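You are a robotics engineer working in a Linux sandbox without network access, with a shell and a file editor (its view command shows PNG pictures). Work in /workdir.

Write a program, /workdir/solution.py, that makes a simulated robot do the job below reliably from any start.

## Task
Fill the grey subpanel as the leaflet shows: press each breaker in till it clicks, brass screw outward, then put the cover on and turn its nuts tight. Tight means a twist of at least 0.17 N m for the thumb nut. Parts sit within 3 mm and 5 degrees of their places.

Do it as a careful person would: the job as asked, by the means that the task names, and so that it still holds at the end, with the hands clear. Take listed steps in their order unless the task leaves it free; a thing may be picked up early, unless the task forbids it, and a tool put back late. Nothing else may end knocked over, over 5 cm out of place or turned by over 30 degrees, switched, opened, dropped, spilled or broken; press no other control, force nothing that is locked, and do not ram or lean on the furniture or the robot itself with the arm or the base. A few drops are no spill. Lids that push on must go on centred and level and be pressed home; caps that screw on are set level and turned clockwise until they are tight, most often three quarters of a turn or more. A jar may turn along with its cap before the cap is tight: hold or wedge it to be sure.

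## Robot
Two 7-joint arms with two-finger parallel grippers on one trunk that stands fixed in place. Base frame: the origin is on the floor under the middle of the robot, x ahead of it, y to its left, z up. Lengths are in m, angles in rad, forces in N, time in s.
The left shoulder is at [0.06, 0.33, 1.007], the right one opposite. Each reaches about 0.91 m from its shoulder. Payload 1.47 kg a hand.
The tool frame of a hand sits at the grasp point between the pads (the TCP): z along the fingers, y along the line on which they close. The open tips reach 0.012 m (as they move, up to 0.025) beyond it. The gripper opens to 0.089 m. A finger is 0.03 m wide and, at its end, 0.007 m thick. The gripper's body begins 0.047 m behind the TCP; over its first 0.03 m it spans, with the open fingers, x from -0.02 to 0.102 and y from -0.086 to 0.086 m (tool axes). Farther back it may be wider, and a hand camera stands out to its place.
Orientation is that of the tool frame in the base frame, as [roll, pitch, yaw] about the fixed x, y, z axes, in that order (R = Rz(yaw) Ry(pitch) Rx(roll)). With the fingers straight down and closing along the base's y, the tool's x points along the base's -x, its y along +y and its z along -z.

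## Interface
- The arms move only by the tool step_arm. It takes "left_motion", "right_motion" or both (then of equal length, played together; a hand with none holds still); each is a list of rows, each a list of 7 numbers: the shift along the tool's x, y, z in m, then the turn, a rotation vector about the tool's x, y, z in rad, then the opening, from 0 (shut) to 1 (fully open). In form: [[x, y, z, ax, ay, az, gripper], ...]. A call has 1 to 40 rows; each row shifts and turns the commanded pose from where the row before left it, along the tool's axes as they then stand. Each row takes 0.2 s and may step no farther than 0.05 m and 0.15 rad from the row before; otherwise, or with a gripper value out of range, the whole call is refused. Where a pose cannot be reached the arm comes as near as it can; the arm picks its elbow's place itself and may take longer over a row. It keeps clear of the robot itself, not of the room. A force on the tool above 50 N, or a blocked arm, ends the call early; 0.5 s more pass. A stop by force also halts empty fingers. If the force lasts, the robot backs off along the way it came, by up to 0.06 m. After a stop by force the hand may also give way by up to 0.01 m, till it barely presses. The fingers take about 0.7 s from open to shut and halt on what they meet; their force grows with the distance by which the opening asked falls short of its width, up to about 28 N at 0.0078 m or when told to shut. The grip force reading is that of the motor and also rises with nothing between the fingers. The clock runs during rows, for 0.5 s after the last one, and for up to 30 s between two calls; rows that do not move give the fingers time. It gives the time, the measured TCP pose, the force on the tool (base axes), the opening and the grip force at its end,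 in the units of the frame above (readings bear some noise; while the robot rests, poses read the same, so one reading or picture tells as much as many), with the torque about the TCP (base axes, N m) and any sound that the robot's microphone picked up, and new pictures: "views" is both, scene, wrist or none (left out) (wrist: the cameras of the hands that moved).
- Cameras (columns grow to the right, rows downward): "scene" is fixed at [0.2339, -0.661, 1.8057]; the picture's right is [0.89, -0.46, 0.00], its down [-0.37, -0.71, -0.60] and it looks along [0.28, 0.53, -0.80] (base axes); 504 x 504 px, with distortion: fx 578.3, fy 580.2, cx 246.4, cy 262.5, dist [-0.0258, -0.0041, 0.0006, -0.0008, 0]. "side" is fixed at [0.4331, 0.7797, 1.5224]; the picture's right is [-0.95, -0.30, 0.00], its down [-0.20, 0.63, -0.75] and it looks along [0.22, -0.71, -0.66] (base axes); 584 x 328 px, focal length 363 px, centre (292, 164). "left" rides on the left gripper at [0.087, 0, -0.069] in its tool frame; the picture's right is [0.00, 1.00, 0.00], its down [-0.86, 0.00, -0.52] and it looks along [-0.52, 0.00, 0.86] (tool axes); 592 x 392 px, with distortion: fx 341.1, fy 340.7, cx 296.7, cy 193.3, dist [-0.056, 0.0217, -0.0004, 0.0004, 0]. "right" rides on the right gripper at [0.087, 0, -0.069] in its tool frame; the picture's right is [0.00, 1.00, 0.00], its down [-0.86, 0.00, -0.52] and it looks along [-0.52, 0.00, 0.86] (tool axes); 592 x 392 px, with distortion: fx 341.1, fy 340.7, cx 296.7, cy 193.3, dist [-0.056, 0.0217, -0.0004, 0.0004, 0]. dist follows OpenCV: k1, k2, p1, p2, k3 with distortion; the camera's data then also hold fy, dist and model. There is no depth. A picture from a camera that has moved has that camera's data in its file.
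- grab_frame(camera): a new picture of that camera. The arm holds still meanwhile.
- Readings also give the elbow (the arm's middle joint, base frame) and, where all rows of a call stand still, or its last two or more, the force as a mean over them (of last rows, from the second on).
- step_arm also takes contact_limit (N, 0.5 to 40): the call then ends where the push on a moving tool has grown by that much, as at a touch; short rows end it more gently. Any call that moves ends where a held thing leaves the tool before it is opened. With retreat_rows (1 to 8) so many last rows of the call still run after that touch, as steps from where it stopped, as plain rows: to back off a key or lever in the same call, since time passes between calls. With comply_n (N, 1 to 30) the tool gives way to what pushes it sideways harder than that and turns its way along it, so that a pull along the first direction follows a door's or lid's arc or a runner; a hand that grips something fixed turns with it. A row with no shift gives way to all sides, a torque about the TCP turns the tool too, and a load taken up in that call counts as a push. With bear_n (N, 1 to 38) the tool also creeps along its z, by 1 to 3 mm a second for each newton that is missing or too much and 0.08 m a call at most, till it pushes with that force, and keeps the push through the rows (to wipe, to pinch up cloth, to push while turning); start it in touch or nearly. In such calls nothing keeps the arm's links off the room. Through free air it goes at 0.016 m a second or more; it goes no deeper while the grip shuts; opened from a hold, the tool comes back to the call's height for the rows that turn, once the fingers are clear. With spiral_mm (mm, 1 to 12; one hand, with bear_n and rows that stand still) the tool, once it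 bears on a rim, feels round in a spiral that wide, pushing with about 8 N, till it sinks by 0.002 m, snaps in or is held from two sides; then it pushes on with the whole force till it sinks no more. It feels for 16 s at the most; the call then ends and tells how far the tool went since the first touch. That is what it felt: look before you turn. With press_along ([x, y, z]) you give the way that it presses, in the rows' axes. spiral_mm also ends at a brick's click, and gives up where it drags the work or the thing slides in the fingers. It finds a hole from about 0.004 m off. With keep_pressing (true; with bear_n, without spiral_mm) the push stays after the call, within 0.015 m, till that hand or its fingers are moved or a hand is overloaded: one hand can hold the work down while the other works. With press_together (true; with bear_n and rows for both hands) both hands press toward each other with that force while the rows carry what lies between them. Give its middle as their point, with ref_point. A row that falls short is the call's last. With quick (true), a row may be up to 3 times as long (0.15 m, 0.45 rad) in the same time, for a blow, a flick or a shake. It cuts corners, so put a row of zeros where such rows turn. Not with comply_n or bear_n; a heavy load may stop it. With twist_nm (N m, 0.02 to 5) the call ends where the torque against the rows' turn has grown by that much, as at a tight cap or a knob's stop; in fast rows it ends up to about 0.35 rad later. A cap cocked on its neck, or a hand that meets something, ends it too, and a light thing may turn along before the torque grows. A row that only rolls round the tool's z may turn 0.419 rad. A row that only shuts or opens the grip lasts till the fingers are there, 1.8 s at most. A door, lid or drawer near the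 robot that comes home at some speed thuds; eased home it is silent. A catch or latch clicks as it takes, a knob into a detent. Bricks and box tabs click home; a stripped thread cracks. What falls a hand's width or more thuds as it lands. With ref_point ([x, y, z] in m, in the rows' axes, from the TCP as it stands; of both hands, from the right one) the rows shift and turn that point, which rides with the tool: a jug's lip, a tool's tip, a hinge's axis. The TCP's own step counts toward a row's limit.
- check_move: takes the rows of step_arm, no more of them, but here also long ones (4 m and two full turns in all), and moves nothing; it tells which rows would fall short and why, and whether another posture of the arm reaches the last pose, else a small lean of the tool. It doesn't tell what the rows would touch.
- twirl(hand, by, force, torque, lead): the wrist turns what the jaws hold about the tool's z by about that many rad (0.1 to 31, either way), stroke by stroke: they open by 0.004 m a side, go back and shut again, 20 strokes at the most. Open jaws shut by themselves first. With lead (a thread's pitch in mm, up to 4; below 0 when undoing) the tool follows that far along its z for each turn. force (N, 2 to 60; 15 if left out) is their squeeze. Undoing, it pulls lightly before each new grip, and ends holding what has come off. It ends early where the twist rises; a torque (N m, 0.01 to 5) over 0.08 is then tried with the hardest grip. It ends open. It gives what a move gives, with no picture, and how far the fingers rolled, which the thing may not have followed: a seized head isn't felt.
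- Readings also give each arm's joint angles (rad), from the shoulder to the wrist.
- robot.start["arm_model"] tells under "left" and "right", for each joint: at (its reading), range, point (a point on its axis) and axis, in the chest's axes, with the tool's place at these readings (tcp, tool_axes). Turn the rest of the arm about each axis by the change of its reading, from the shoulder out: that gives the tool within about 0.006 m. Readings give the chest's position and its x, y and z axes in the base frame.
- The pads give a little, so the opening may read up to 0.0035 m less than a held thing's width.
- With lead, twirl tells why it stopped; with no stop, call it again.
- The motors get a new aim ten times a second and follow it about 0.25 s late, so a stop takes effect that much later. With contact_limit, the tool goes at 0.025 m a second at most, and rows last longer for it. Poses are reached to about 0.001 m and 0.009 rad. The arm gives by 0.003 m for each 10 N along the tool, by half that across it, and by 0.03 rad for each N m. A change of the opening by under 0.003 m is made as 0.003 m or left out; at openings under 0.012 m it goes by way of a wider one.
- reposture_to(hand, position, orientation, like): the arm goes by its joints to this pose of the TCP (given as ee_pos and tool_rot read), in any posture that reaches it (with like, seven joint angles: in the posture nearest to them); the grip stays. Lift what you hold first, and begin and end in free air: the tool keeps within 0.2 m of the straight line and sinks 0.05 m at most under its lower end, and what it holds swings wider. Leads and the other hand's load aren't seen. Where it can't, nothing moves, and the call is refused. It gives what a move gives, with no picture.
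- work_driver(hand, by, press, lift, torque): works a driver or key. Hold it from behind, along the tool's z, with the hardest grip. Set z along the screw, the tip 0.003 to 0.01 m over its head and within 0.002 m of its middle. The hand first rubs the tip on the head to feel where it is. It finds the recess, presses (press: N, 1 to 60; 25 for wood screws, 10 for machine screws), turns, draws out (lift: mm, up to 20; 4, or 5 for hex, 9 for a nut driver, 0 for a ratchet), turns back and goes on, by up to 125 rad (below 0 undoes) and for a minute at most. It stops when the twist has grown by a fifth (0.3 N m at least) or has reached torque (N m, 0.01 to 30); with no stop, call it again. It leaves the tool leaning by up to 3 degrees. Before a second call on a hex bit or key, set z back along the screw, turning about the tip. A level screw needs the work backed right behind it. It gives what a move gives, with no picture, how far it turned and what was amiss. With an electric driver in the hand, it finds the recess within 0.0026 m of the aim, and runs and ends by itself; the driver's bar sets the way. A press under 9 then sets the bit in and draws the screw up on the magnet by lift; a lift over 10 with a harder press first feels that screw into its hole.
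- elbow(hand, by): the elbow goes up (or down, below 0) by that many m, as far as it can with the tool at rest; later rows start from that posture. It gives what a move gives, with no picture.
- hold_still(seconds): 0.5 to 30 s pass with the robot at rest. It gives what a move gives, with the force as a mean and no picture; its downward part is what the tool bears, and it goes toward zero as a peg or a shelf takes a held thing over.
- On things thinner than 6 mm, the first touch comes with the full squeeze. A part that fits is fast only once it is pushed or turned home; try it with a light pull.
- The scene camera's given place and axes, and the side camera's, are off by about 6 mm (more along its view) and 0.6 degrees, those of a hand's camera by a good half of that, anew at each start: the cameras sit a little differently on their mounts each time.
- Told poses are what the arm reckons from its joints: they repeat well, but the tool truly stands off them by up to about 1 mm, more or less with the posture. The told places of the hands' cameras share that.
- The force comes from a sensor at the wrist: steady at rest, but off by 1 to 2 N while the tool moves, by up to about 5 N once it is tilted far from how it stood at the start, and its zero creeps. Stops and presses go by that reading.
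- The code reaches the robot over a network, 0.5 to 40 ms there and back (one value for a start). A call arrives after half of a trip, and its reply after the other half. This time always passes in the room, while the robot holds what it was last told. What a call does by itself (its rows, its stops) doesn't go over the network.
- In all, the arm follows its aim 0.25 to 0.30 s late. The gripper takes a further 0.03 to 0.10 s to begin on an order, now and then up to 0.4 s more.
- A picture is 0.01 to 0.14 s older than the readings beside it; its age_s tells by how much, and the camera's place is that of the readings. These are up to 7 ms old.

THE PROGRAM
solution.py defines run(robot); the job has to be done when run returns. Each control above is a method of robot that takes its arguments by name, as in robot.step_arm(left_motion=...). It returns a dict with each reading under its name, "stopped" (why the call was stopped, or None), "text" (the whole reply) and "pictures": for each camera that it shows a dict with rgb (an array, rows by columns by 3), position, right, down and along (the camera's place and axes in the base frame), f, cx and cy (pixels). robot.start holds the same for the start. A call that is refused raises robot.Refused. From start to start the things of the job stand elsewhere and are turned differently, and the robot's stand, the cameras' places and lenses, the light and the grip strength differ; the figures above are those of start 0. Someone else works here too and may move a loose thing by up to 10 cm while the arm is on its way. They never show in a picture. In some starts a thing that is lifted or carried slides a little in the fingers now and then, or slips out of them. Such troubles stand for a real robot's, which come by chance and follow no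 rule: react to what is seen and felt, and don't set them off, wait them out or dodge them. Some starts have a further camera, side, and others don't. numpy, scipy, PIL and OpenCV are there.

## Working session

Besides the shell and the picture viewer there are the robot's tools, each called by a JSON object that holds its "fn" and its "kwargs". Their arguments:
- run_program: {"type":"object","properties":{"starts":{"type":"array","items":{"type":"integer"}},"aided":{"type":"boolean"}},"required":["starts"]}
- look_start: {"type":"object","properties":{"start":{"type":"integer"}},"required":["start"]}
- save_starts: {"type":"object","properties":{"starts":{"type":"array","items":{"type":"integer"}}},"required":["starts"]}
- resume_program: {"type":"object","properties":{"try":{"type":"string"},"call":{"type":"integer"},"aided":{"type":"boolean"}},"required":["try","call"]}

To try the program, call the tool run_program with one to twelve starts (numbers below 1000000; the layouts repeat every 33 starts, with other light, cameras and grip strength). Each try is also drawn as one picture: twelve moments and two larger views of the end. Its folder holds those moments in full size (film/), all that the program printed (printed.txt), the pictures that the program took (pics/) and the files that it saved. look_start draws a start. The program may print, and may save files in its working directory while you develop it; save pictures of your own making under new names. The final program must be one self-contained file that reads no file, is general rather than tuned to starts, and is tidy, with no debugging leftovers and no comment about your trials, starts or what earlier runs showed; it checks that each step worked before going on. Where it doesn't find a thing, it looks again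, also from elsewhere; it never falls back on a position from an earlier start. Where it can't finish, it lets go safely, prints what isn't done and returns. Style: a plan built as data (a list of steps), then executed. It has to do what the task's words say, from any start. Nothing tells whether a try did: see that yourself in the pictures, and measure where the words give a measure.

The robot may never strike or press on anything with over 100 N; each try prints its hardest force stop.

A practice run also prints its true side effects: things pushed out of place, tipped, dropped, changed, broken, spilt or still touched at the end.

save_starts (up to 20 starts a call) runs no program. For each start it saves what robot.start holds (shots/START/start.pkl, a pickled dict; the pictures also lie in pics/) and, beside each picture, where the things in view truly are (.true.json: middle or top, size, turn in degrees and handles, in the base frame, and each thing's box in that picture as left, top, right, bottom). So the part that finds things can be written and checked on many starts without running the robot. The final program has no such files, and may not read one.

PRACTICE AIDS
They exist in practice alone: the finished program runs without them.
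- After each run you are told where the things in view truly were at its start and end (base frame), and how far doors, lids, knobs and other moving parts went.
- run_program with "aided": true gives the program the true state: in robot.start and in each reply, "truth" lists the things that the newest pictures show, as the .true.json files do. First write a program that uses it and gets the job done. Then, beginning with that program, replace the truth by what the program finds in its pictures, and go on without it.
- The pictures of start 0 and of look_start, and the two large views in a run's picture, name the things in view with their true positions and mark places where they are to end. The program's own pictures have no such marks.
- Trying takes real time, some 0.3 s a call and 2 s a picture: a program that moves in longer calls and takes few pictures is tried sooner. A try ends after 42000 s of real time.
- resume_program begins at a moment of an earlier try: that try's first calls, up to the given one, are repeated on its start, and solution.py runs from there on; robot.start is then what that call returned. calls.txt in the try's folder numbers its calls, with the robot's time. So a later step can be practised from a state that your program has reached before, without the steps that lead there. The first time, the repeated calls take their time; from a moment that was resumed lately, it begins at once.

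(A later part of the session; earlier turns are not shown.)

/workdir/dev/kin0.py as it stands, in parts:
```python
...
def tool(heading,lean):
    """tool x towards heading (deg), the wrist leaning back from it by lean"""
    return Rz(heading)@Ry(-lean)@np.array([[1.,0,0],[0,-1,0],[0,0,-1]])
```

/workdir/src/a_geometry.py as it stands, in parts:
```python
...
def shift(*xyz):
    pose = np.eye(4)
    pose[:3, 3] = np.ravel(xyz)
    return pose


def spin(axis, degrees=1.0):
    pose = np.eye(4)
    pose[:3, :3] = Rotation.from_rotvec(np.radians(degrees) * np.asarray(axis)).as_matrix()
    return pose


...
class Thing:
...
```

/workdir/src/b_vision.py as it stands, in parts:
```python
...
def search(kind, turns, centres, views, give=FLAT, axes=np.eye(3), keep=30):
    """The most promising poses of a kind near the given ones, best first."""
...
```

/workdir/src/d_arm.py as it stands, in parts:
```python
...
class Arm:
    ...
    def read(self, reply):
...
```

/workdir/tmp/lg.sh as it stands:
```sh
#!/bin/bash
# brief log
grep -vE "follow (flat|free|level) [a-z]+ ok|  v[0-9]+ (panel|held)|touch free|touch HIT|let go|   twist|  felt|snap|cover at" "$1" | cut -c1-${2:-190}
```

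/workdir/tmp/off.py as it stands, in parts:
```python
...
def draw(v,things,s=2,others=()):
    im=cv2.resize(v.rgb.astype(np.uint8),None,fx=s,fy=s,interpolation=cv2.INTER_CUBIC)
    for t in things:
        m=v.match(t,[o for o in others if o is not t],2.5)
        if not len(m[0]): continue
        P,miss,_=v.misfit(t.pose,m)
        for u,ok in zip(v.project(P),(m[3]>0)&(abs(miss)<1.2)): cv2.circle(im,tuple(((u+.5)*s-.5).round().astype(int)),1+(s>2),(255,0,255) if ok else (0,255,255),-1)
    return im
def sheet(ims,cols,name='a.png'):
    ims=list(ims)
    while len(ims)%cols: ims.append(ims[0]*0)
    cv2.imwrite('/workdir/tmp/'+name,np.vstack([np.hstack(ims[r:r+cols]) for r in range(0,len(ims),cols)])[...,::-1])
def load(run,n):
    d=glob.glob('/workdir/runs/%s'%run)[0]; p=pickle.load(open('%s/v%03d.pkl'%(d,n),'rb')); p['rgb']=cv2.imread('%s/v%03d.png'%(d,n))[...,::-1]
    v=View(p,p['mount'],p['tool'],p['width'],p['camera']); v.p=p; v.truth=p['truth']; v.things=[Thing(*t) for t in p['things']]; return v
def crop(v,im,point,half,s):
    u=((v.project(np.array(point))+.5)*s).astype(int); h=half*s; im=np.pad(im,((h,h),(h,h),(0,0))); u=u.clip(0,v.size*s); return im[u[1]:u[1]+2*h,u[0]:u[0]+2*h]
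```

View /workdir/runs/023_start200/film.png

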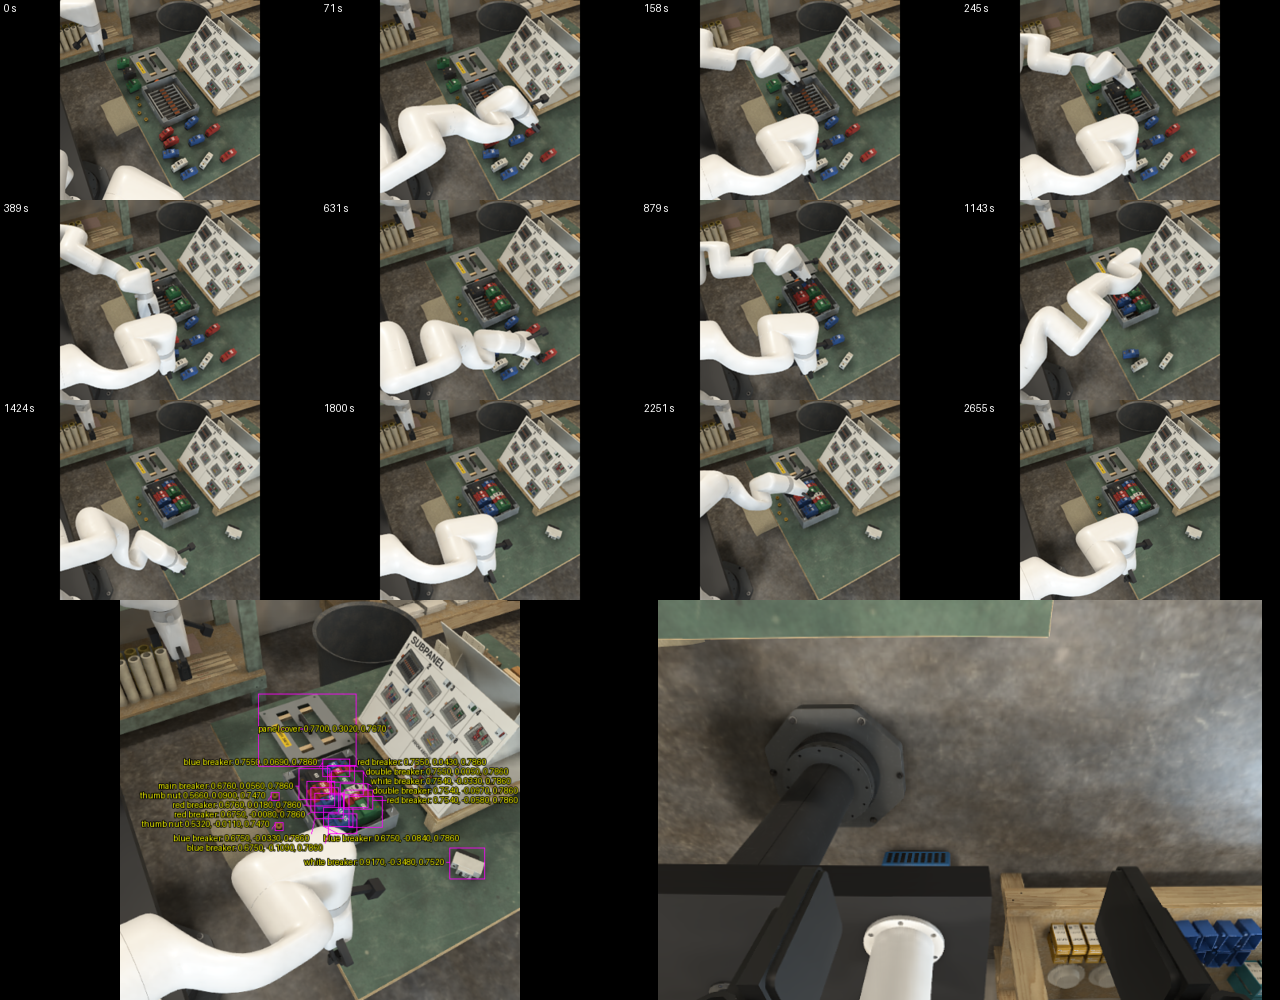

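View /workdir/tmp/a.png

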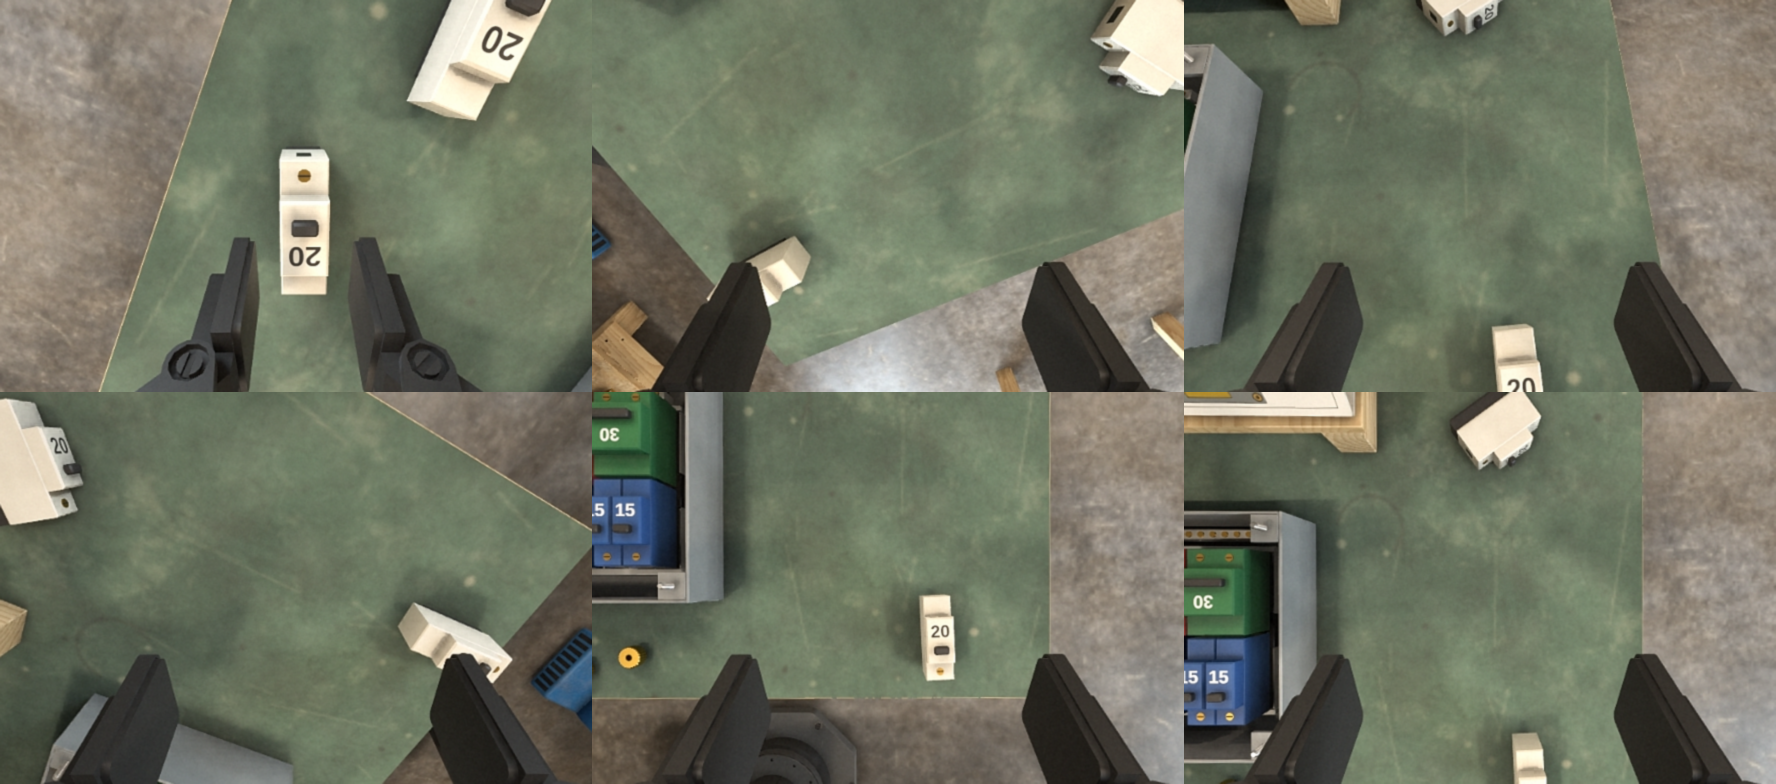

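```bash
cd /workdir && cat > tmp/lh.sh <<'E'
#!/bin/bash
tmp/lg.sh $1 ${2:-150} | grep -vE "REPOSTURE|calib|middle|caught True|wrench" | awk '/STEP|HOP/{a[n++%3]=$0; next} {for(i=(n>1?n-1:0);i<n;i++) print a[i%3]; n=0; print}' | sed 's/press the //; s/; the commanded pose is now the measured one//'
E
chmod +x tmp/lh.sh; for s in 201 203 204 205; do echo == $s; tmp/lh.sh runs/023_start$s/log.txt | grep -v "recovered; missing {}\|RECOVER"; done; grep -h wrench runs/023_*/log.txt | awk '{printf "%s ", $NF}'
```

```text
== 201
  601 c369  HOP blue [ 568.6 -305.2  775.7] tilt 0 right stage [564. 140.] tilt 0 c6.1 w25/34 lean 25>25 wind -7>62 slack 323>96
  626 c380   v71 SLID blue [-0.7  0.5 -2.3 -2.  -0.1  0. ] e0.92 c0.98 s0.22 tilt 2.1 truth[ 0.5  0.6 -0.6] tilt 2
  801 c501  HOP blue [ 736.6 -194.   775.8] tilt 0 right final c1.7 w25/34 lean 25>25 wind -27>-23 slack 124>163
  826 c518   v95 follow free blue FAILED [0. 0. 0. 0. 0. 0.] e0.31 c0.21 s0.37 seat[-0.   0.   0.1 -0.   0.   0. ] truth[  0.  -13.3  -1.3] tilt 28
  826 c518   forget blue [ 675.  -109.7  787.3] truth[  0.  -13.3  -1.3] tilt 28
blue breaker into slot 8 of the near row: the blue does not sit on its seat
  849 c526   v98 found blue [ 673.9 -123.   786.6] tilt 27 trust 0.87/0.7 truth[ 1.1  0.  -0.6] tilt 28 real 1395
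  849 c526   forget blue [ 673.9 -123.   786.6] truth[ 1.1  0.  -0.6] tilt 28
  897 c534   v101 found blue [ 673.7 -123.1  786.4] tilt 27 trust 0.87/0.7 truth[ 1.3  0.1 -0.4] tilt 28 real 1464
  897 c536  HOP blue [ 673.7 -123.1  786.4] tilt 27 right final c6.8 w40/49 lean 32>5 wind 84>72 slack 113>74
  965 c567   v106 SLID blue [  0.1  25.7 -10.8   1.6   0.    0.2] e0.93 c0.90 s0.24 tilt 1.5 truth[-0.1 -0.3  0.2] tilt 0
  974 c577   forget blue [ 673.3 -138.5  779.2] truth[ 0.7  0.5 -0.2] tilt 0
blue breaker into slot 8 of the near row: the blue does not sit on its seat
 1047 c602  recovered; missing {'blue': 1}
blue breaker into slot 8 of the near row: no blue is to be seen
 1160 c628   v129 found blue [ 674.1 -139.2  784.1] tilt 0 trust 0.60/0.6 truth[-0.1  1.2 -5.1] tilt 0 real 1911
 1160 c628   forget blue [ 674.1 -139.2  784.1] truth[-0.1  1.2 -5.1] tilt 0
 1213 c637  recovered; missing {'blue': 1}
blue breaker into slot 8 of the near row: no blue is to be seen
 1317 c662   v143 found blue [ 673.4 -139.7  785.2] tilt 0 trust 0.61/0.6 truth[ 0.6  1.7 -6.2] tilt 0 real 2156
 1317 c662   forget blue [ 673.4 -139.7  785.2] truth[ 0.6  1.7 -6.2] tilt 0
 1367 c671  recovered; missing {'blue': 1}
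blue breaker into slot 8 of the near row: no blue is to be seen
 1474 c696  recovered; missing {'blue': 1}
blue breaker into slot 8 of the near row: no blue is to be seen
 1583 c722  recovered; missing {'blue': 1}
blue breaker into slot 8 of the near row: no blue is to be seen
 1689 c748  recovered; missing {'blue': 1}
blue breaker into slot 8 of the near row: no blue is to be seen
 1797 c774   v190 found blue [ 674.1 -138.9  785.4] tilt 0 trust 0.60/0.6 truth[-0.1  0.9 -6.4] tilt 0 real 2908
 1797 c774   forget blue [ 674.1 -138.9  785.4] truth[-0.1  0.9 -6.4] tilt 0
 1850 c783   v193 found blue [ 673.2 -137.8  783.9] tilt 0 trust 0.60/0.6 truth[ 0.8 -0.2 -4.9] tilt 0 real 2981
 1850 c784  HOP blue [ 673.2 -137.8  783.9] tilt 0 right final c4.6 w25/34 lean 20>20 wind -18>-22 slack 157>145
 1893 c792   v195 SLID blue [-1.  -0.5 -3.5 -0.3 -0.6 -0.8] e0.80 c0.86 s0.30 tilt 0.8 truth[ 1.3  1.3 -0. ] tilt 1
 2318 c1060  HOP nut [548.1   7.7 746.7] tilt 0 left final c0.6 w22/36 lean 25>25 wind 11>15 slack 239>220
 2334 c1070    !  stopped in row 4 (left hand): the held thing left the tool
turn nut 2 tight: the nut slipped from the fingers
 2335 c1071   forget nut [556.2  15.2 846.4] truth[ 18.8 -47.2 -99.4] tilt 180
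 2358 c1079   v230 found nut [576.2 -31.6 747. ] tilt 180 trust 0.69/0.6 truth[-1.2 -0.4 -0. ] tilt 180 real 3692
 2358 c1079   forget nut [576.2 -31.6 747. ] truth[-1.2 -0.4 -0. ] tilt 180
 2389 c1087   v233 found nut [576.1 -31.4 746.7] tilt 180 trust 0.71/0.6 truth[-1.1 -0.6  0.3] tilt 180 real 3726
 2625 c1222  HOP nut [ 579.3 -137.4  746.8] tilt 0 right final c0.6 w22/36 lean 25>25 wind -7>-11 slack 271>51
 2648 c1235   v244 SLID nut [-3.8 -0.6 -6.4 -0.9  9.7 -0. ] e1.00 c0.91 s0.16 tilt 9.8 truth[-230.6  109.   -75.5] tilt 180
 2660 c1245   caught False [0.9, 0.6, 0.6]
 2668 c1251   caught False [0.7, 0.8, 0.7]
 2677 c1258   caught False [0.6, 0.8, 0.4]
 2686 c1265   caught False [0.7, 0.6, 0.9]
 2700 c1278   caught False [0.6, 0.7, 0.5]
 2714 c1291   caught False [0.8, 0.6, 0.9]
 2726 c1303   caught False [1.2, 0.6, 1.1]
 2739 c1315   caught False [0.7, 0.9, 1.0]
 2753 c1328   caught False [0.8, 0.8, 1.2]
 2767 c1341   caught False [1.0, 0.7, 1.0]
 2777 c1350   caught False [1.2, 0.7, 1.2]
 3022 c1503  HOP nut [ 551.6 -154.5  747.3] tilt 180 right stage [ 547.  -234.6] tilt 90 c35.1 w22/36 lean 55>35 wind 90>-24 slack 240>80
 3047 c1513   v264 SLID nut [ 7.6 -2.9  0.8 -0.9 -2.5 -0. ] e0.96 c0.83 s0.31 tilt 92.6 truth[-7.   2.8 -1. ] tilt 90
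 3058 c1520  HOP nut [ 530.7 -232.   750.7] tilt 90 right stage [ 576.1 -268.1] tilt 55 c15.5 w22/36 lean 41>9 wind -34>-6 slack 358>223
 3089 c1536   forget nut [ 583.9 -268.9  749.8] truth[-1.9 -0.1 -2.8] tilt 0
turn nut 4 tight: the nut did not stay where it was put
 3106 c1544   v271 found nut [ 581.7 -269.7  747.4] tilt 0 trust 0.98/0.6 truth[ 0.3  0.7 -0.4] tilt 0 real 4709
 3106 c1544   forget nut [ 581.7 -269.7  747.4] truth[ 0.3  0.7 -0.4] tilt 0
 3130 c1552   v274 found nut [ 581.5 -269.7  747.6] tilt 0 trust 0.90/0.6 truth[ 0.5  0.7 -0.6] tilt 0 real 4735
 3145 c1556  HOP nut [ 581.5 -269.7  747.6] tilt 0 left final c4.7 w22/36 lean 35>35 wind -42>15 slack 36>73
 3443 c1765 END [] 0 drift [0.3 0.5 1.4] real 5185 cpu 1023 rss 436
== 203
  447 c252  HOP red [ 564.  -202.5  776. ] tilt 0 right stage [ 576. -196.] tilt 0 c5.6 w25/34 lean 25>25 wind -24>-96 slack 301>191
  462 c261    !  stopped in row 1 (right hand): the held thing left the tool
red breaker into slot 6 of the far row: the red slipped from the fingers
  463 c262   forget red [ 564.4 -201.7  814.8] truth[  6.6 -10.3 -39.8] tilt 0
  478 c269   v55 found red [ 571.2 -211.2  776. ] tilt 0 trust 0.82/0.6 truth[-0.2 -0.8 -1. ] tilt 0 real 890
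  478 c269   forget red [ 571.2 -211.2  776. ] truth[-0.2 -0.8 -1. ] tilt 0
  533 c279   v58 found red [ 571.8 -211.3  776. ] tilt 0 trust 0.80/0.6 truth[-0.8 -0.7 -1. ] tilt 0 real 971
  665 c356  HOP red [ 745.2 -418.7  775.8] tilt 0 right final c1.9 w25/34 lean 25>25 wind 29>-34 slack 122>102
  682 c364   v72 SLID red [ 0.4  0.2 -4.6 -0.  -2.3 -0. ] e0.92 c0.87 s0.26 tilt 2.0 truth[-0.5 -0.5 -0.7] tilt 2
  931 c549  HOP blue [ 692.8 -213.   776.5] tilt 0 right final c2.0 w25/34 lean 30>30 wind -3>-24 slack 196>178
  954 c567   v101 SLID blue [ 0.4 -0.3 -4.4  0.  -2.8 -0. ] e0.92 c0.80 s0.27 tilt 3.0 truth[ 0.5 -0.8 -0.4] tilt 3
 1841 c1110  HOP nut [549.   59.9 748.3] tilt 0 left final c0.6 w22/36 lean 25>25 wind -3>8 slack 266>42
 1857 c1120    !  stopped in row 4 (left hand): the held thing left the tool
turn nut 4 tight: the nut slipped from the fingers
 1858 c1121   forget nut [572.4  62.8 847.9] truth[ 47.6  37.2 -34.9] tilt 0
 1880 c1129   v146 found nut [511.3  32.7 747.4] tilt 180 trust 0.70/0.6 truth[ 0.7  1.3 -0.4] tilt 180 real 2907
 1880 c1129   forget nut [511.3  32.7 747.4] truth[ 0.7  1.3 -0.4] tilt 180
 1910 c1137   v149 found nut [510.9  32.8 746.6] tilt 180 trust 0.69/0.6 truth[1.1 1.2 0.4] tilt 180 real 2942
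 1920 c1140  HOP nut [510.9  32.8 746.6] tilt 180 left stage [534.   8.] tilt 180 c44.8 w22/36 lean 20>20 wind 5>-7 slack 268>235
 1943 c1152   v152 SLID nut [ 2.1 -1.8  9.   2.9  3.3 -0. ] e0.85 c0.63 s0.31 tilt 176.0 truth[-1.6  4.  -8.6] tilt 180
 1960 c1159  HOP nut [530.7   9.7 748. ] tilt 180 right stage [552.   8.] tilt 180 c44.2 w22/36 lean 20>20 wind 4>-16 slack 228>209
 1977 c1169   v155 SLID nut [-0.  -0.3  6.  -5.6 14.7  0.1] e0.78 c0.70 s0.32 tilt 164.0 truth[-0.5 -0.2 -6.7] tilt 180
 2031 c1192  HOP nut [540.2   3.4 748.1] tilt 180 right stage [534. -28.] tilt 180 c44.2 w22/36 lean 20>20 wind -10>10 slack 223>245
 2047 c1201   v161 SLID nut [  2.4   1.7   6.  -20.1  23.1  -0.2] e0.69 c0.89 s0.31 tilt 149.4 truth[-2.6 -1.7 -6.3] tilt 179
 2155 c1254  HOP nut [ 596.2 -325.7  750.9] tilt 90 right stage [ 606.1 -358.1] tilt 55 c14.9 w22/36 lean 40>5 wind -4>3 slack 326>203
 2165 c1257   v172 follow flat nut FAILED [0. 0. 0. 0. 0. 0.] e0.32 c0.64 s0.37  truth[-4.2 -0.3 -3.9] tilt 0
 2165 c1257   forget nut [ 596.2 -325.7  750.9] truth[-4.2 -0.3 -3.9] tilt 0
turn nut 4 tight: things do not lie as they did
 2186 c1266   v175 found nut [ 591.8 -325.6  747.5] tilt 0 trust 0.94/0.6 truth[ 0.2 -0.4 -0.5] tilt 0 real 3298
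 2186 c1266   forget nut [ 591.8 -325.6  747.5] truth[ 0.2 -0.4 -0.5] tilt 0
 2221 c1276   v178 found nut [ 592.5 -325.9  748.1] tilt 0 trust 0.80/0.6 truth[-0.5 -0.1 -1.1] tilt 0 real 3334
 2265 c1295  HOP nut [552.9 -50.7 748. ] tilt 0 left final c0.6 w22/36 lean 25>25 wind 6>-4 slack 202>43
 2526 c1466 END [] 0 drift [0.3 0.6 1.4] real 3779 cpu 403 rss 366
== 204
  563 c356  HOP red [ 800.8 -335.3  776. ] tilt 0 right final c2.2 w25/34 lean 30>30 wind 24>-35 slack 91>115
  599 c384   v70 SLID red [-1.9 -0.2 -1.   0.2  2.4 -0.2] e0.85 c0.83 s0.23 tilt 2.7 truth[ 1.1 -1.2  0.4] tilt 0
 1760 c1134  HOP nut [532.3 122.3 748.1] tilt 0 left final c0.6 w22/36 lean 25>25 wind -6>14 slack 309>40
 1995 c1279 END [] 0 drift [0.3 0.6 0.9] real 2999 cpu 254 rss 350
== 205
 1772 c1100  HOP nut [ 572.4 -118.3  748.4] tilt 0 left final c1.8 w22/36 lean 25>25 wind 17>-15 slack 142>39
 2032 c1263 END [] 0 drift [0.3 0.5 1.1] real 3174 cpu 264 rss 351
0.29 0.23 0.28 0.26 0.20 0.20 0.03 0.07 0.05 0.02 0.29 0.28 0.25 0.24 0.25 0.28 0.30 0.21 0.19 0.28 0.23 0.24 0.23 0.25 0.24 0.22 0.29 0.25 0.26 0.29 0.27 0.24 0.28 0.25 0.21 0.25 0.23 
```

```bash
cd /workdir && grep -B17 -A3 "c533   v102 panel" runs/023_start200/log.txt | cut -c1-185 | tail -16; echo; grep -B12 -A2 "c518   v95 panel" runs/023_start201/log.txt | cut -c1-185; echo;  grep -A32 "c536  HOP" runs/023_start201/log.txt | cut -c1-185
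```

```text
  946 c509  HOP blue [ 711.9 -303.7  774.3] tilt 0 right final c2.0 w25/34 lean 30>30 wind -9>-31 slack 185>143
  952 c512   v98 follow flat blue ok [ 0.6  0.4  0.3 -0.  -0.  -0.2] e0.91 c0.80 s0.38  truth[0.5 0.2 0.4] tilt 0
  955 c513   touch free [-1.2 -0.3 -0.5] F [ 1.4  0.3 -0.3]  q [  6  34  -5 112 -14   6  22]
  963 c518   v99 held blue [-0.   0.2  0.2 -0.  -0.1 -0.1] e0.95 c0.87 s0.24 tilt 0.3 truth[ 0.2 -0.3  1.2] tilt 0
  963 c518   v99 panel [-0.3  0.3 -0.1  0.   0.1  0.1] e0.92
  967 c520   touch free [ 0.  -0.2 -0.2] F [ 1.2  0.  -1.1] seat[ 0.4  0.6 53.8  0.2 -0.2 -0. ] q [ 33  32  -7  99 -26  25  50]
  968 c521   v100 held blue [ 0.  -0.1  0.1 -0.   0.1  0. ] e0.91 c0.85 s0.24 tilt 0.6 truth[0.5 0.2 0.1] tilt 0
  968 c521   v100 panel [-0.3  0.2  0.1  0.   0.1  0. ] e0.95
  971 c522   touch free [0.3 0.8 0.6] F [ 1.4 -0.2 -1. ] seat[ 0.2 -0.4 29.7  0.3 -0.3 -0. ] q [ 34  34  -8  99 -27  22  52]
  972 c523   v101 held blue [ 0.1 -0.1 -0.1  0.   0.  -0. ] e0.90 c0.85 s0.23 tilt 0.6 truth[-0.5 -0.4  0.8] tilt 0
  972 c523   v101 panel [-0.2  0.1 -0.   0.   0.1  0. ] e0.96
  979 c530   let go seat [ 0.9  0.3 29.   0.5  0.1 -0. ] F [ 1.6 -0.2 -0.7]
  982 c533   v102 panel [-0.2  0.1 -0.2  0.   0.1  0.1] e0.93
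  982 c533   v102 follow free blue ok [ 1.6 -2.6  5.6  4.1  5.1  0.9] e0.89 c0.59 s0.47 seat[ 1.5  0.1  6.  -4.1 -5.1  0.8] truth[-0.3 -0.3  0.7] tilt 7
  982 c533   forget blue [677.3 -35.7 791.3] truth[-0.3 -0.3  0.7] tilt 7
press the blue breaker into slot 5 of the near row: the blue does not sit on its seat

  801 c501  HOP blue [ 736.6 -194.   775.8] tilt 0 right final c1.7 w25/34 lean 25>25 wind -27>-23 slack 124>163
  805 c504   v91 follow flat blue ok [-0.2  0.1 -0.1  0.   0.  -0. ] e0.89 c0.79 s0.37  truth[ 0.6 -0.1 -0.7] tilt 0
  809 c505   touch free [-0.2  0.3 -0.1] F [-0.8 -1.1  0.4]  q [ 40  46 -31  94  21  24  16]
  814 c509   v92 held blue [-0.1 -0.2  0.4 -0.1 -0.1 -0.2] e0.94 c0.90 s0.26 tilt 0.4 truth[ 0.9  0.7 -0.5] tilt 1
  814 c509   v92 panel [-0.2 -0.1  0.1  0.   0.1  0. ] e0.83
  817 c510   touch free [ 0.7 -0.1 -0.1] F [-0.9 -0.8 -0.6] seat[-0.6  0.6 53.9  0.4 -0.   0.3] q [ 50  32 -32 105  13  26  15]
  818 c511   v93 held blue [ 0.2 -0.1  0.2 -0.1 -0.  -0. ] e0.93 c0.89 s0.26 tilt 0.5 truth[ 0.2  1.  -0.6] tilt 1
  818 c511   v93 panel [ 0.  -0.1  0.2  0.1  0.1  0.1] e0.82
  822 c514   touch free [-0.1  0.1  0.3] F [-1.  -1.1 -0.6] seat[-0.2 -0.2 32.3 -0.1  0.2  0.2] q [ 50  34 -31 106  16  22  12]
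  822 c515   v94 held blue [-0.3  0.2 -0.  -0.   0.1  0. ] e0.93 c0.91 s0.26 tilt 0.2 truth[ 0.9  0.6 -0.8] tilt 0
  822 c515   v94 panel [-0.2  0.1  0.3  0.1  0.1  0.1] e0.78
  822 c515   let go seat [-0.2 -0.2 32.4 -0.   0.1  0.2] F [-1.1 -1.1 -0.5]
  826 c518   v95 panel [-0.2  0.1  0.1  0.1  0.1  0.1] e0.83
  826 c518   v95 follow free blue FAILED [0. 0. 0. 0. 0. 0.] e0.31 c0.21 s0.37 seat[-0.   0.   0.1 -0.   0.   0. ] truth[  0.  -13.3  -1.3] tilt 28
  826 c518   forget blue [ 675.  -109.7  787.3] truth[  0.  -13.3  -1.3] tilt 28

  897 c536  HOP blue [ 673.7 -123.1  786.4] tilt 27 right final c6.8 w40/49 lean 32>5 wind 84>72 slack 113>74
  932 c538   v102 follow flat blue ok [ 0.3 -0.2  0.2  0.   0.   0. ] e0.94 c0.52 s0.43 seat[  0.2  -2.5   3.3 -27.2   1.1  -0.3] truth[ 0.9  0.4 -0.6] tilt 28
  936 c541   touch free [-0.   0.7  0. ] F [-1.2 -0.4  0.2]  q [-19  45  36  92  10  45 -90]
  944 c548   v103 held blue [-0.5  0.1 -0.1  0.   0.  -0.1] e0.97 c0.67 s0.33 tilt 0.3 truth[ 0.5  0.2 -0.6] tilt 1
  944 c548   v103 panel [-0.   0.2  0.2  0.1  0.1  0. ] e0.95
  950 c554   touch free [-0.1  0.2 -0. ] F [-0.4  0.2 -1. ] seat[ 0.  -0.5 54.  -0.3  0.  -0.1] q [  2  42  24  75 -12  65 -65]
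  951 c555   v104 held blue [-0.3 -0.2  0.2 -0.1  0.2 -0.1] e0.99 c0.59 s0.31 tilt 0.2 truth[ 0.4  0.1 -1.2] tilt 1
  951 c555   v104 panel [-0.1  0.1  0.4  0.1  0.   0. ] e0.89
  955 c557   touch free [-0.2 -0.1  0.9] F [-0.4  0.  -1.1] seat[ 0.2  0.5 14.9  0.2  0.  -0.1] q [  2  44  23  78 -13  59 -64]
  956 c558   v105 held blue [ 0.1  0.2 -0.2  0.1  0.  -0. ] e0.97 c0.64 s0.21 tilt 0.2 truth[ 1.  -0.2 -0.5] tilt 0
  956 c558   v105 panel [ 0.   0.3  0.3  0.1 -0.   0.1] e0.85
  963 c565   touch HIT [-0.2  0.  10.5] F [-0.5 -0.1  0.4] seat[ 0.4  0.2  4.5  0.1 -0.2 -0.3] q [  2  45  23  78 -14  58 -64]
  965 c567   v106 SLID blue [  0.1  25.7 -10.8   1.6   0.    0.2] e0.93 c0.90 s0.24 tilt 1.5 truth[-0.1 -0.3  0.2] tilt 0
  965 c567   v106 panel [ 0.2  0.3  0.3  0.1 -0.   0.1] e0.89
  972 c574   touch free [ 0.1  0.3 -0. ] F [-0.2  0.2 -1.1] seat[-0.2 -0.1 -6.1  0.1  0.1 -0.1] q [  1  43  23  80 -14  58 -65]
  972 c574   let go seat [-0.2 -0.1 -6.1  0.1  0.1 -0.1] F [-0.2  0.2 -1.1]
  974 c577   v107 panel [0.1 0.1 0.4 0.1 0.  0. ] e0.86
  974 c577   v107 follow free blue ok [ -2.  -28.9  -8.1  -0.4   0.4   2.1] e0.97 c0.76 s0.44  truth[ 0.7  0.5 -0.2] tilt 0
  974 c577   forget blue [ 673.3 -138.5  779.2] truth[ 0.7  0.5 -0.2] tilt 0
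press the blue breaker into slot 8 of the near row: the blue does not sit on its seat
  974 c577  RECOVER 2 v107
  987 c583    REPOSTURE None right [-43. -17.  27. 124.   8.  71. -20.] > [ 15. -17. -25. 124.  -7.  72.  -7.]
  991 c585   v110 follow flat nut ok [-1.6 -0.6  0.  -0.  -0.  31.8] e0.99 c0.93 s0.42  truth[ 1.4 -0.6  0.5] tilt 0
 1047 c602   v118 follow flat nut ok [ 1.1  0.5 -0.3 -0.   0.  22.7] e0.82 c0.73 s1.11  truth[ 0.3 -1.1  0.8] tilt 0
 1047 c602  recovered; missing {'blue': 1}
press the blue breaker into slot 8 of the near row: no blue is to be seen
 1047 c602  RECOVER 3 v118
 1098 c609    REPOSTURE None right [ -66.   36.   83.   93.  144.  -84. -160.] > [ 14. -17. -24. 124.  -7.  72.  -7.]
 1160 c628   v129 follow flat nut ok [ 0.5 -0.1 -0.2 -0.   0.  22.5] e0.71 c0.87 s0.47  truth[0.2 0.7 0.3] tilt 0
 1160 c628   v129 found blue [ 674.1 -139.2  784.1] tilt 0 trust 0.60/0.6 truth[-0.1  1.2 -5.1] tilt 0 real 1911
 1160 c628   forget blue [ 674.1 -139.2  784.1] truth[-0.1  1.2 -5.1] tilt 0
 1209 c635    REPOSTURE None right [ -66.   34.   81.   92.  146.  -83. -162.] > [ 14. -16. -24. 123.  -7.  72.  -7.]
 1213 c637  recovered; missing {'blue': 1}
```

```bash
cd /workdir && python - <<'E'
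import re,glob,collections
R=collections.defaultdict(list)
for f in sorted(glob.glob('runs/023_*/log.txt')):
    step=None; 
    for l in open(f):
        m=re.search(r'STEP press the (\w+) breaker into slot (\d) of the (\w+)',l)
        if m: step=m.groups()
        elif 'STEP' in l: step=None
        if not step: continue
        if 'HOP' in l: fin='final' in l; w=re.search(r' w(\d+)',l).group(1); hits=0; lean=re.search(r'lean \d+>(\d+)',l).group(1); arm='L' if 'left' in l else 'R'
        if 'touch HIT' in l and 'seat' in l: hits+=1
        if 'let go' in l and fin:
            v=[float(x) for x in re.search(r'seat\[([^]]*)\]',l).group(1).split()]; R[step].append('%s%s/%s h%.0f n%d'%(arm,w,lean,v[2],hits))
        if 'does not sit' in l: R[step][-1]+='!!'
for k,v in R.items(): print(*k,'|',' | '.join(v))
E
```

```text
Traceback (most recent call last):
  File "<stdin>", line 13, in <module>
AttributeError: 'NoneType' object has no attribute 'group'
```

```bash
cd /workdir && cat > tmp/st.py <<'E'
import re,glob,collections,sys
R=collections.defaultdict(list)
for f in sorted(sum([glob.glob('runs/%s_*/log.txt'%a) for a in sys.argv[1:]],[])):
    step=None; 
    for l in open(f):
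        m=re.search(r'STEP press the (\w+) breaker into slot (\d) of the (\w+)',l)
        if m: step=m.groups()
        elif 'STEP' in l: step=None
        if not step: continue
        if 'HOP' in l: fin='final' in l; w=re.search(r' w(\d+)',l).group(1); hits=0; lean=re.search(r'lean \d+>(\d+)',l).group(1); arm='L' if 'left' in l else 'R'
        if 'touch HIT' in l and 'seat' in l: hits+=1
        if 'let go' in l and fin:
            v=[float(x) for x in re.search(r'seat ?\[([^]]*)\]',l).group(1).split()]; R[step].append('%s%s/%s h%.0f n%d'%(arm,w,lean,v[2],hits))
        if 'does not sit' in l: R[step][-1]+='!!'
for k,v in R.items(): print(*k,'|',' | '.join(v))
E
python tmp/st.py 023 020; grep -h "felt\|snap after" runs/023_*/log.txt | awk '/felt/{printf "%s ", $NF}' | fold -w 200; echo; grep -h "snap after" runs/023_*/log.txt | sed 's/.*after F//; s/[][]/ /g' | awk '{printf "%.0f/%.0f ", $3,$7}' | fold -w 200
```

```text
main 1 near | L50/35 h-16 n0 | R50/25 h-1 n1 | R50/25 h-1 n3 | L50/25 h-0 n1 | L50/25 h0 n1 | L50/25 h0 n1 | L50/25 h1 n1 | L50/25 h0 n1 | L50/25 h0 n1 | L50/25 h0 n4 | L50/25 h1 n1 | L50/25 h1 n1
double 3 far | L50/20 h-0 n4 | L50/25 h0 n1 | L50/25 h0 n1 | L50/25 h0 n1 | L50/20 h0 n1 | L50/25 h0 n1 | L50/25 h0 n1 | L50/25 h0 n1 | L50/25 h0 n1
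double 7 far | L50/35 h0 n1 | L50/35 h0 n1 | R50/30 h0 n1 | R50/30 h0 n1 | R50/25 h0 n1 | R50/30 h0 n1 | R50/25 h0 n1 | L50/35 h0 n1
red 2 far | L25/20 h27 n0 | L25/25 h25 n0 | L25/25 h25 n0 | L25/25 h24 n0 | L25/25 h26 n0 | R25/25 h26 n0 | L25/25 h26 n0 | R25/25 h26 n0
red 6 far | R25/20 h27 n0 | R25/20 h24 n0 | R25/25 h27 n0!! | R25/25 h27 n0 | R25/20 h25 n0 | R25/25 h25 n0 | R25/25 h26 n0 | R25/20 h27 n0
red 4 near | R25/25 h0 n1 | R25/25 h0 n1 | R25/25 h-4 n1 | R25/25 h0 n1 | R25/25 h0 n1 | R25/25 h-0 n1 | R25/25 h-0 n1 | R25/25 h0 n1
red 3 near | R25/30 h27 n0 | R25/30 h28 n0 | R25/30 h10 n0 | R25/25 h30 n0 | R25/25 h23 n0 | R25/30 h27 n0 | R25/30 h26 n0
blue 1 far | L25/25 h26 n0 | R25/30 h27 n0 | L25/25 h26 n0 | L25/25 h24 n0 | L25/25 h27 n0 | L25/25 h27 n0 | L25/20 h26 n0
blue 7 near | R25/25 h-0 n1 | R25/25 h-13 n7 | R25/25 h0 n6 | R25/25 h0 n1 | R25/25 h0 n1 | R25/25 h0 n2 | R25/25 h-0 n2 | R25/25 h0 n1
blue 5 near | R25/30 h28 n0 | R25/25 h29 n0 | R25/30 h29 n0!! | R40/30 h0 n1 | R25/25 h29 n0 | R25/25 h25 n0 | R25/25 h28 n0 | R25/30 h28 n0
blue 8 near | R25/30 h26 n0 | R25/25 h23 n0!! | R40/10 h0 n1 | R25/30 h28 n0 | R25/25 h32 n0!! | R40/5 h-6 n1!! | R25/20 h11 n0 | R25/30 h22 n0 | R25/25 h31 n0 | R25/30 h28 n0
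white 5 far | R25/25 h25 n0 | R25/25 h24 n0 | R25/20 h24 n0 | R25/25 h26 n0 | R25/25 h25 n0 | R25/25 h25 n0 | R25/20 h25 n0
white 6 near | R25/30 h29 n0 | R25/30 h22 n0 | R25/25 h33 n0 | R25/30 h29 n0 | R25/30 h29 n0 | R25/30 h28 n0
-0.4 -1.0 -0.1 -0.3 -0.4 -0.5 -0.3 -0.5 -0.7 -0.4 -0.7 0.2 0.5 0.4 -1.0 1.3 -0.5 -1.0 -1.2 0.8 -0.8 -1.5 -1.1 -0.6 -0.8 -1.2 -0.1 -0.7 0.3 -0.4 -0.5 -0.2 0.4 0.2 -0.5 -0.5 -0.4 -0.5 -0.7 -0.3 0.5 -0.7
 -0.8 -1.0 -0.2 -0.3 -0.0 -0.6 -0.2 -0.6 -0.4 -0.8 -0.7 0.2 -0.6 -0.8 -0.9 -0.1 -0.8 -1.0 -0.7 -0.6 -0.4 -0.5 0.1 -1.4 -0.4 -1.2 -1.8 -1.9 -0.2 -2.1 -1.9 -2.0 -0.2 -1.8 -2.3 -1.0 -1.6 -0.4 0.1 -0.4 0.
3 -0.4 -0.8 -0.4 
22/28 19/24 17/22 25/29 15/19 16/22 15/20 11/15 15/21 22/30 25/32 16/2 22/28 15/20 25/28 24/30 11/15 20/26 20/26 11/15 29/34 11/16 17/23 11/15 16/22 23/28 20/24 17/21 10/14 23/28 20/25 24/30 19/23 26/
32 16/22 11/17 18/23 21/27 16/23 14/19 26/31 15/20 15/22 17/22 16/22 14/19 12/18 21/26 16/23 10/15 21/27 16/22 29/33 26/31 25/28 18/24 16/22 15/21 24/28 11/17 15/20 15/23 9/13 11/16 26/32 28/32 23/28 
13/17 15/19 10/16 
```

```bash
cd /workdir && cat > tmp/v1.py <<'E'
exec(open('/workdir/tmp/off.py').read())
ims=[]
for run,n in [('023_start203',149),('023_start203',151),('023_start203',152),('023_start203',155),('023_start203',161),('023_start201',244),('023_start201',246),('023_start201',264)]:
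    v=load(run,n); c=v.tool[:3,3]
    t=min([t for t in v.things if t.kind=='nut'],key=lambda t:norm(t.centre-c)) if n!=149 else Thing('nut',shift(.5109,.0328,.7466)@spin(X,180)@shift(0,0,-.0075))
    ims+=[crop(v,draw(v,[],3),t.centre,66,3),crop(v,draw(v,[t],3),t.centre,66,3)]
sheet(ims,4)
E
python tmp/v1.py; grep -A22 "c1235   v244 SLID" runs/023_start201/log.txt | cut -c1-150 | grep -v panel;  grep -A8 "c1350   caught" runs/023_start201/log.txt | cut -c1-150 | grep -v panel
```

```text
 2648 c1235   v244 SLID nut [-3.8 -0.6 -6.4 -0.9  9.7 -0. ] e1.00 c0.91 s0.16 tilt 9.8 truth[-230.6  109.   -75.5] tilt 180
 2656 c1242   touch HIT [ 0.3  0.3 12. ] F [-1.4 -0.8  1.7] seat[   0.4    0.2    6.     0.1   -0.3 -134.7] q [ 13  47   2  81 -21  18  27]
 2660 c1245   caught False [0.9, 0.6, 0.6]
 2661 c1247   v245 held nut [0.2 0.  0.  0.  0.  0. ] e0.88 c0.91 s0.17 tilt 0.2 truth[-234.1  108.9  -80.1] tilt 180
 2664 c1248   touch HIT [ 0.2 -0.5 12.3] F [-1.5 -1.1  1.9] seat[   0.2   -0.6    6.3   -0.1   -0.3 -134.7] q [ 13  47   2  81 -21  18  27]
 2668 c1251   caught False [0.7, 0.8, 0.7]
 2669 c1253   v246 held nut [ 0.1  0.2  0.  -0.   0.  -0. ] e0.87 c0.89 s0.16 tilt 0.2 truth[-234.2  109.1  -79.7] tilt 180
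 2673 c1255   touch HIT [-0.1 -0.2 12. ] F [-2. -1.  2.] seat[   0.8   -0.     6.    -0.3    0.4 -134.8] q [ 12  48   2  81 -20  18  26]
 2677 c1258   caught False [0.6, 0.8, 0.4]
 2678 c1260   v247 held nut [-0.1 -0.1  0.   0.   0.   0. ] e0.82 c0.87 s0.16 tilt 0.3 truth[-234.   107.4  -79.8] tilt 180
 2682 c1262   touch HIT [-0.3 -0.5 11.6] F [-2.  -1.1  2.2] seat[  -1.4   -0.7    5.6   -0.3   -0.3 -134.8] q [ 13  47   1  82 -21  17  27]
 2686 c1265   caught False [0.7, 0.6, 0.9]
 2688 c1267   v248 held nut [-0.1 -0.  -0.   0.   0.  -0. ] e0.87 c0.92 s0.16 tilt 0.4 truth[-233.5  108.4  -80.1] tilt 180
 2697 c1275   touch HIT [-0.1 -0.3 12.1] F [-1.8 -0.9  1.8] seat[  -0.     0.7    6.1    0.1   -0.1 -134.7] q [ 13  47   1  82 -21  17  27]
 2700 c1278   caught False [0.6, 0.7, 0.5]
 2701 c1280   v249 held nut [-0.2  0.1 -0.   0.   0.   0. ] e0.84 c0.89 s0.16 tilt 0.4 truth[-233.9  107.8  -79.9] tilt 180
 2710 c1288   touch HIT [-0.2  0.  12. ] F [-1.7 -1.1  1.9] seat[  -0.1   -1.1    6.     0.1   -0.2 -134.8] q [ 13  47   1  82 -20  17  26]
 2777 c1350   caught False [1.2, 0.7, 1.2]
 2779 c1352   v255 held nut [-0.1  0.1  0.   0.  -0.  -0. ] e0.89 c0.92 s0.16 tilt 0.1 truth[-235.1  108.8  -80.2] tilt 180
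 2788 c1360   touch HIT [-0.7 -0.2 10. ] F [-2.  -1.2  1.1] seat[  -2.9   -0.3    4.    -0.1   -0.  -134.8] q [ 14  47   0  83 -19  17  26]
 2791 c1363   caught True [3.4, -0.6, 1.4]
 2791 c1363   let go seat [  -2.5   -0.7    4.3    0.    -0.1 -134.8] F [-2.2 -1.6  2. ]
 2794 c1366   v256 follow flat nut ok [-0.1 -0.5 -0.  -0.  -0.  11.1] e0.98 c0.91 s0.21 seat[ 0.  -0.1  6.7  0.  -0.6 11. ] truth[-234.   109.   -72.3
```

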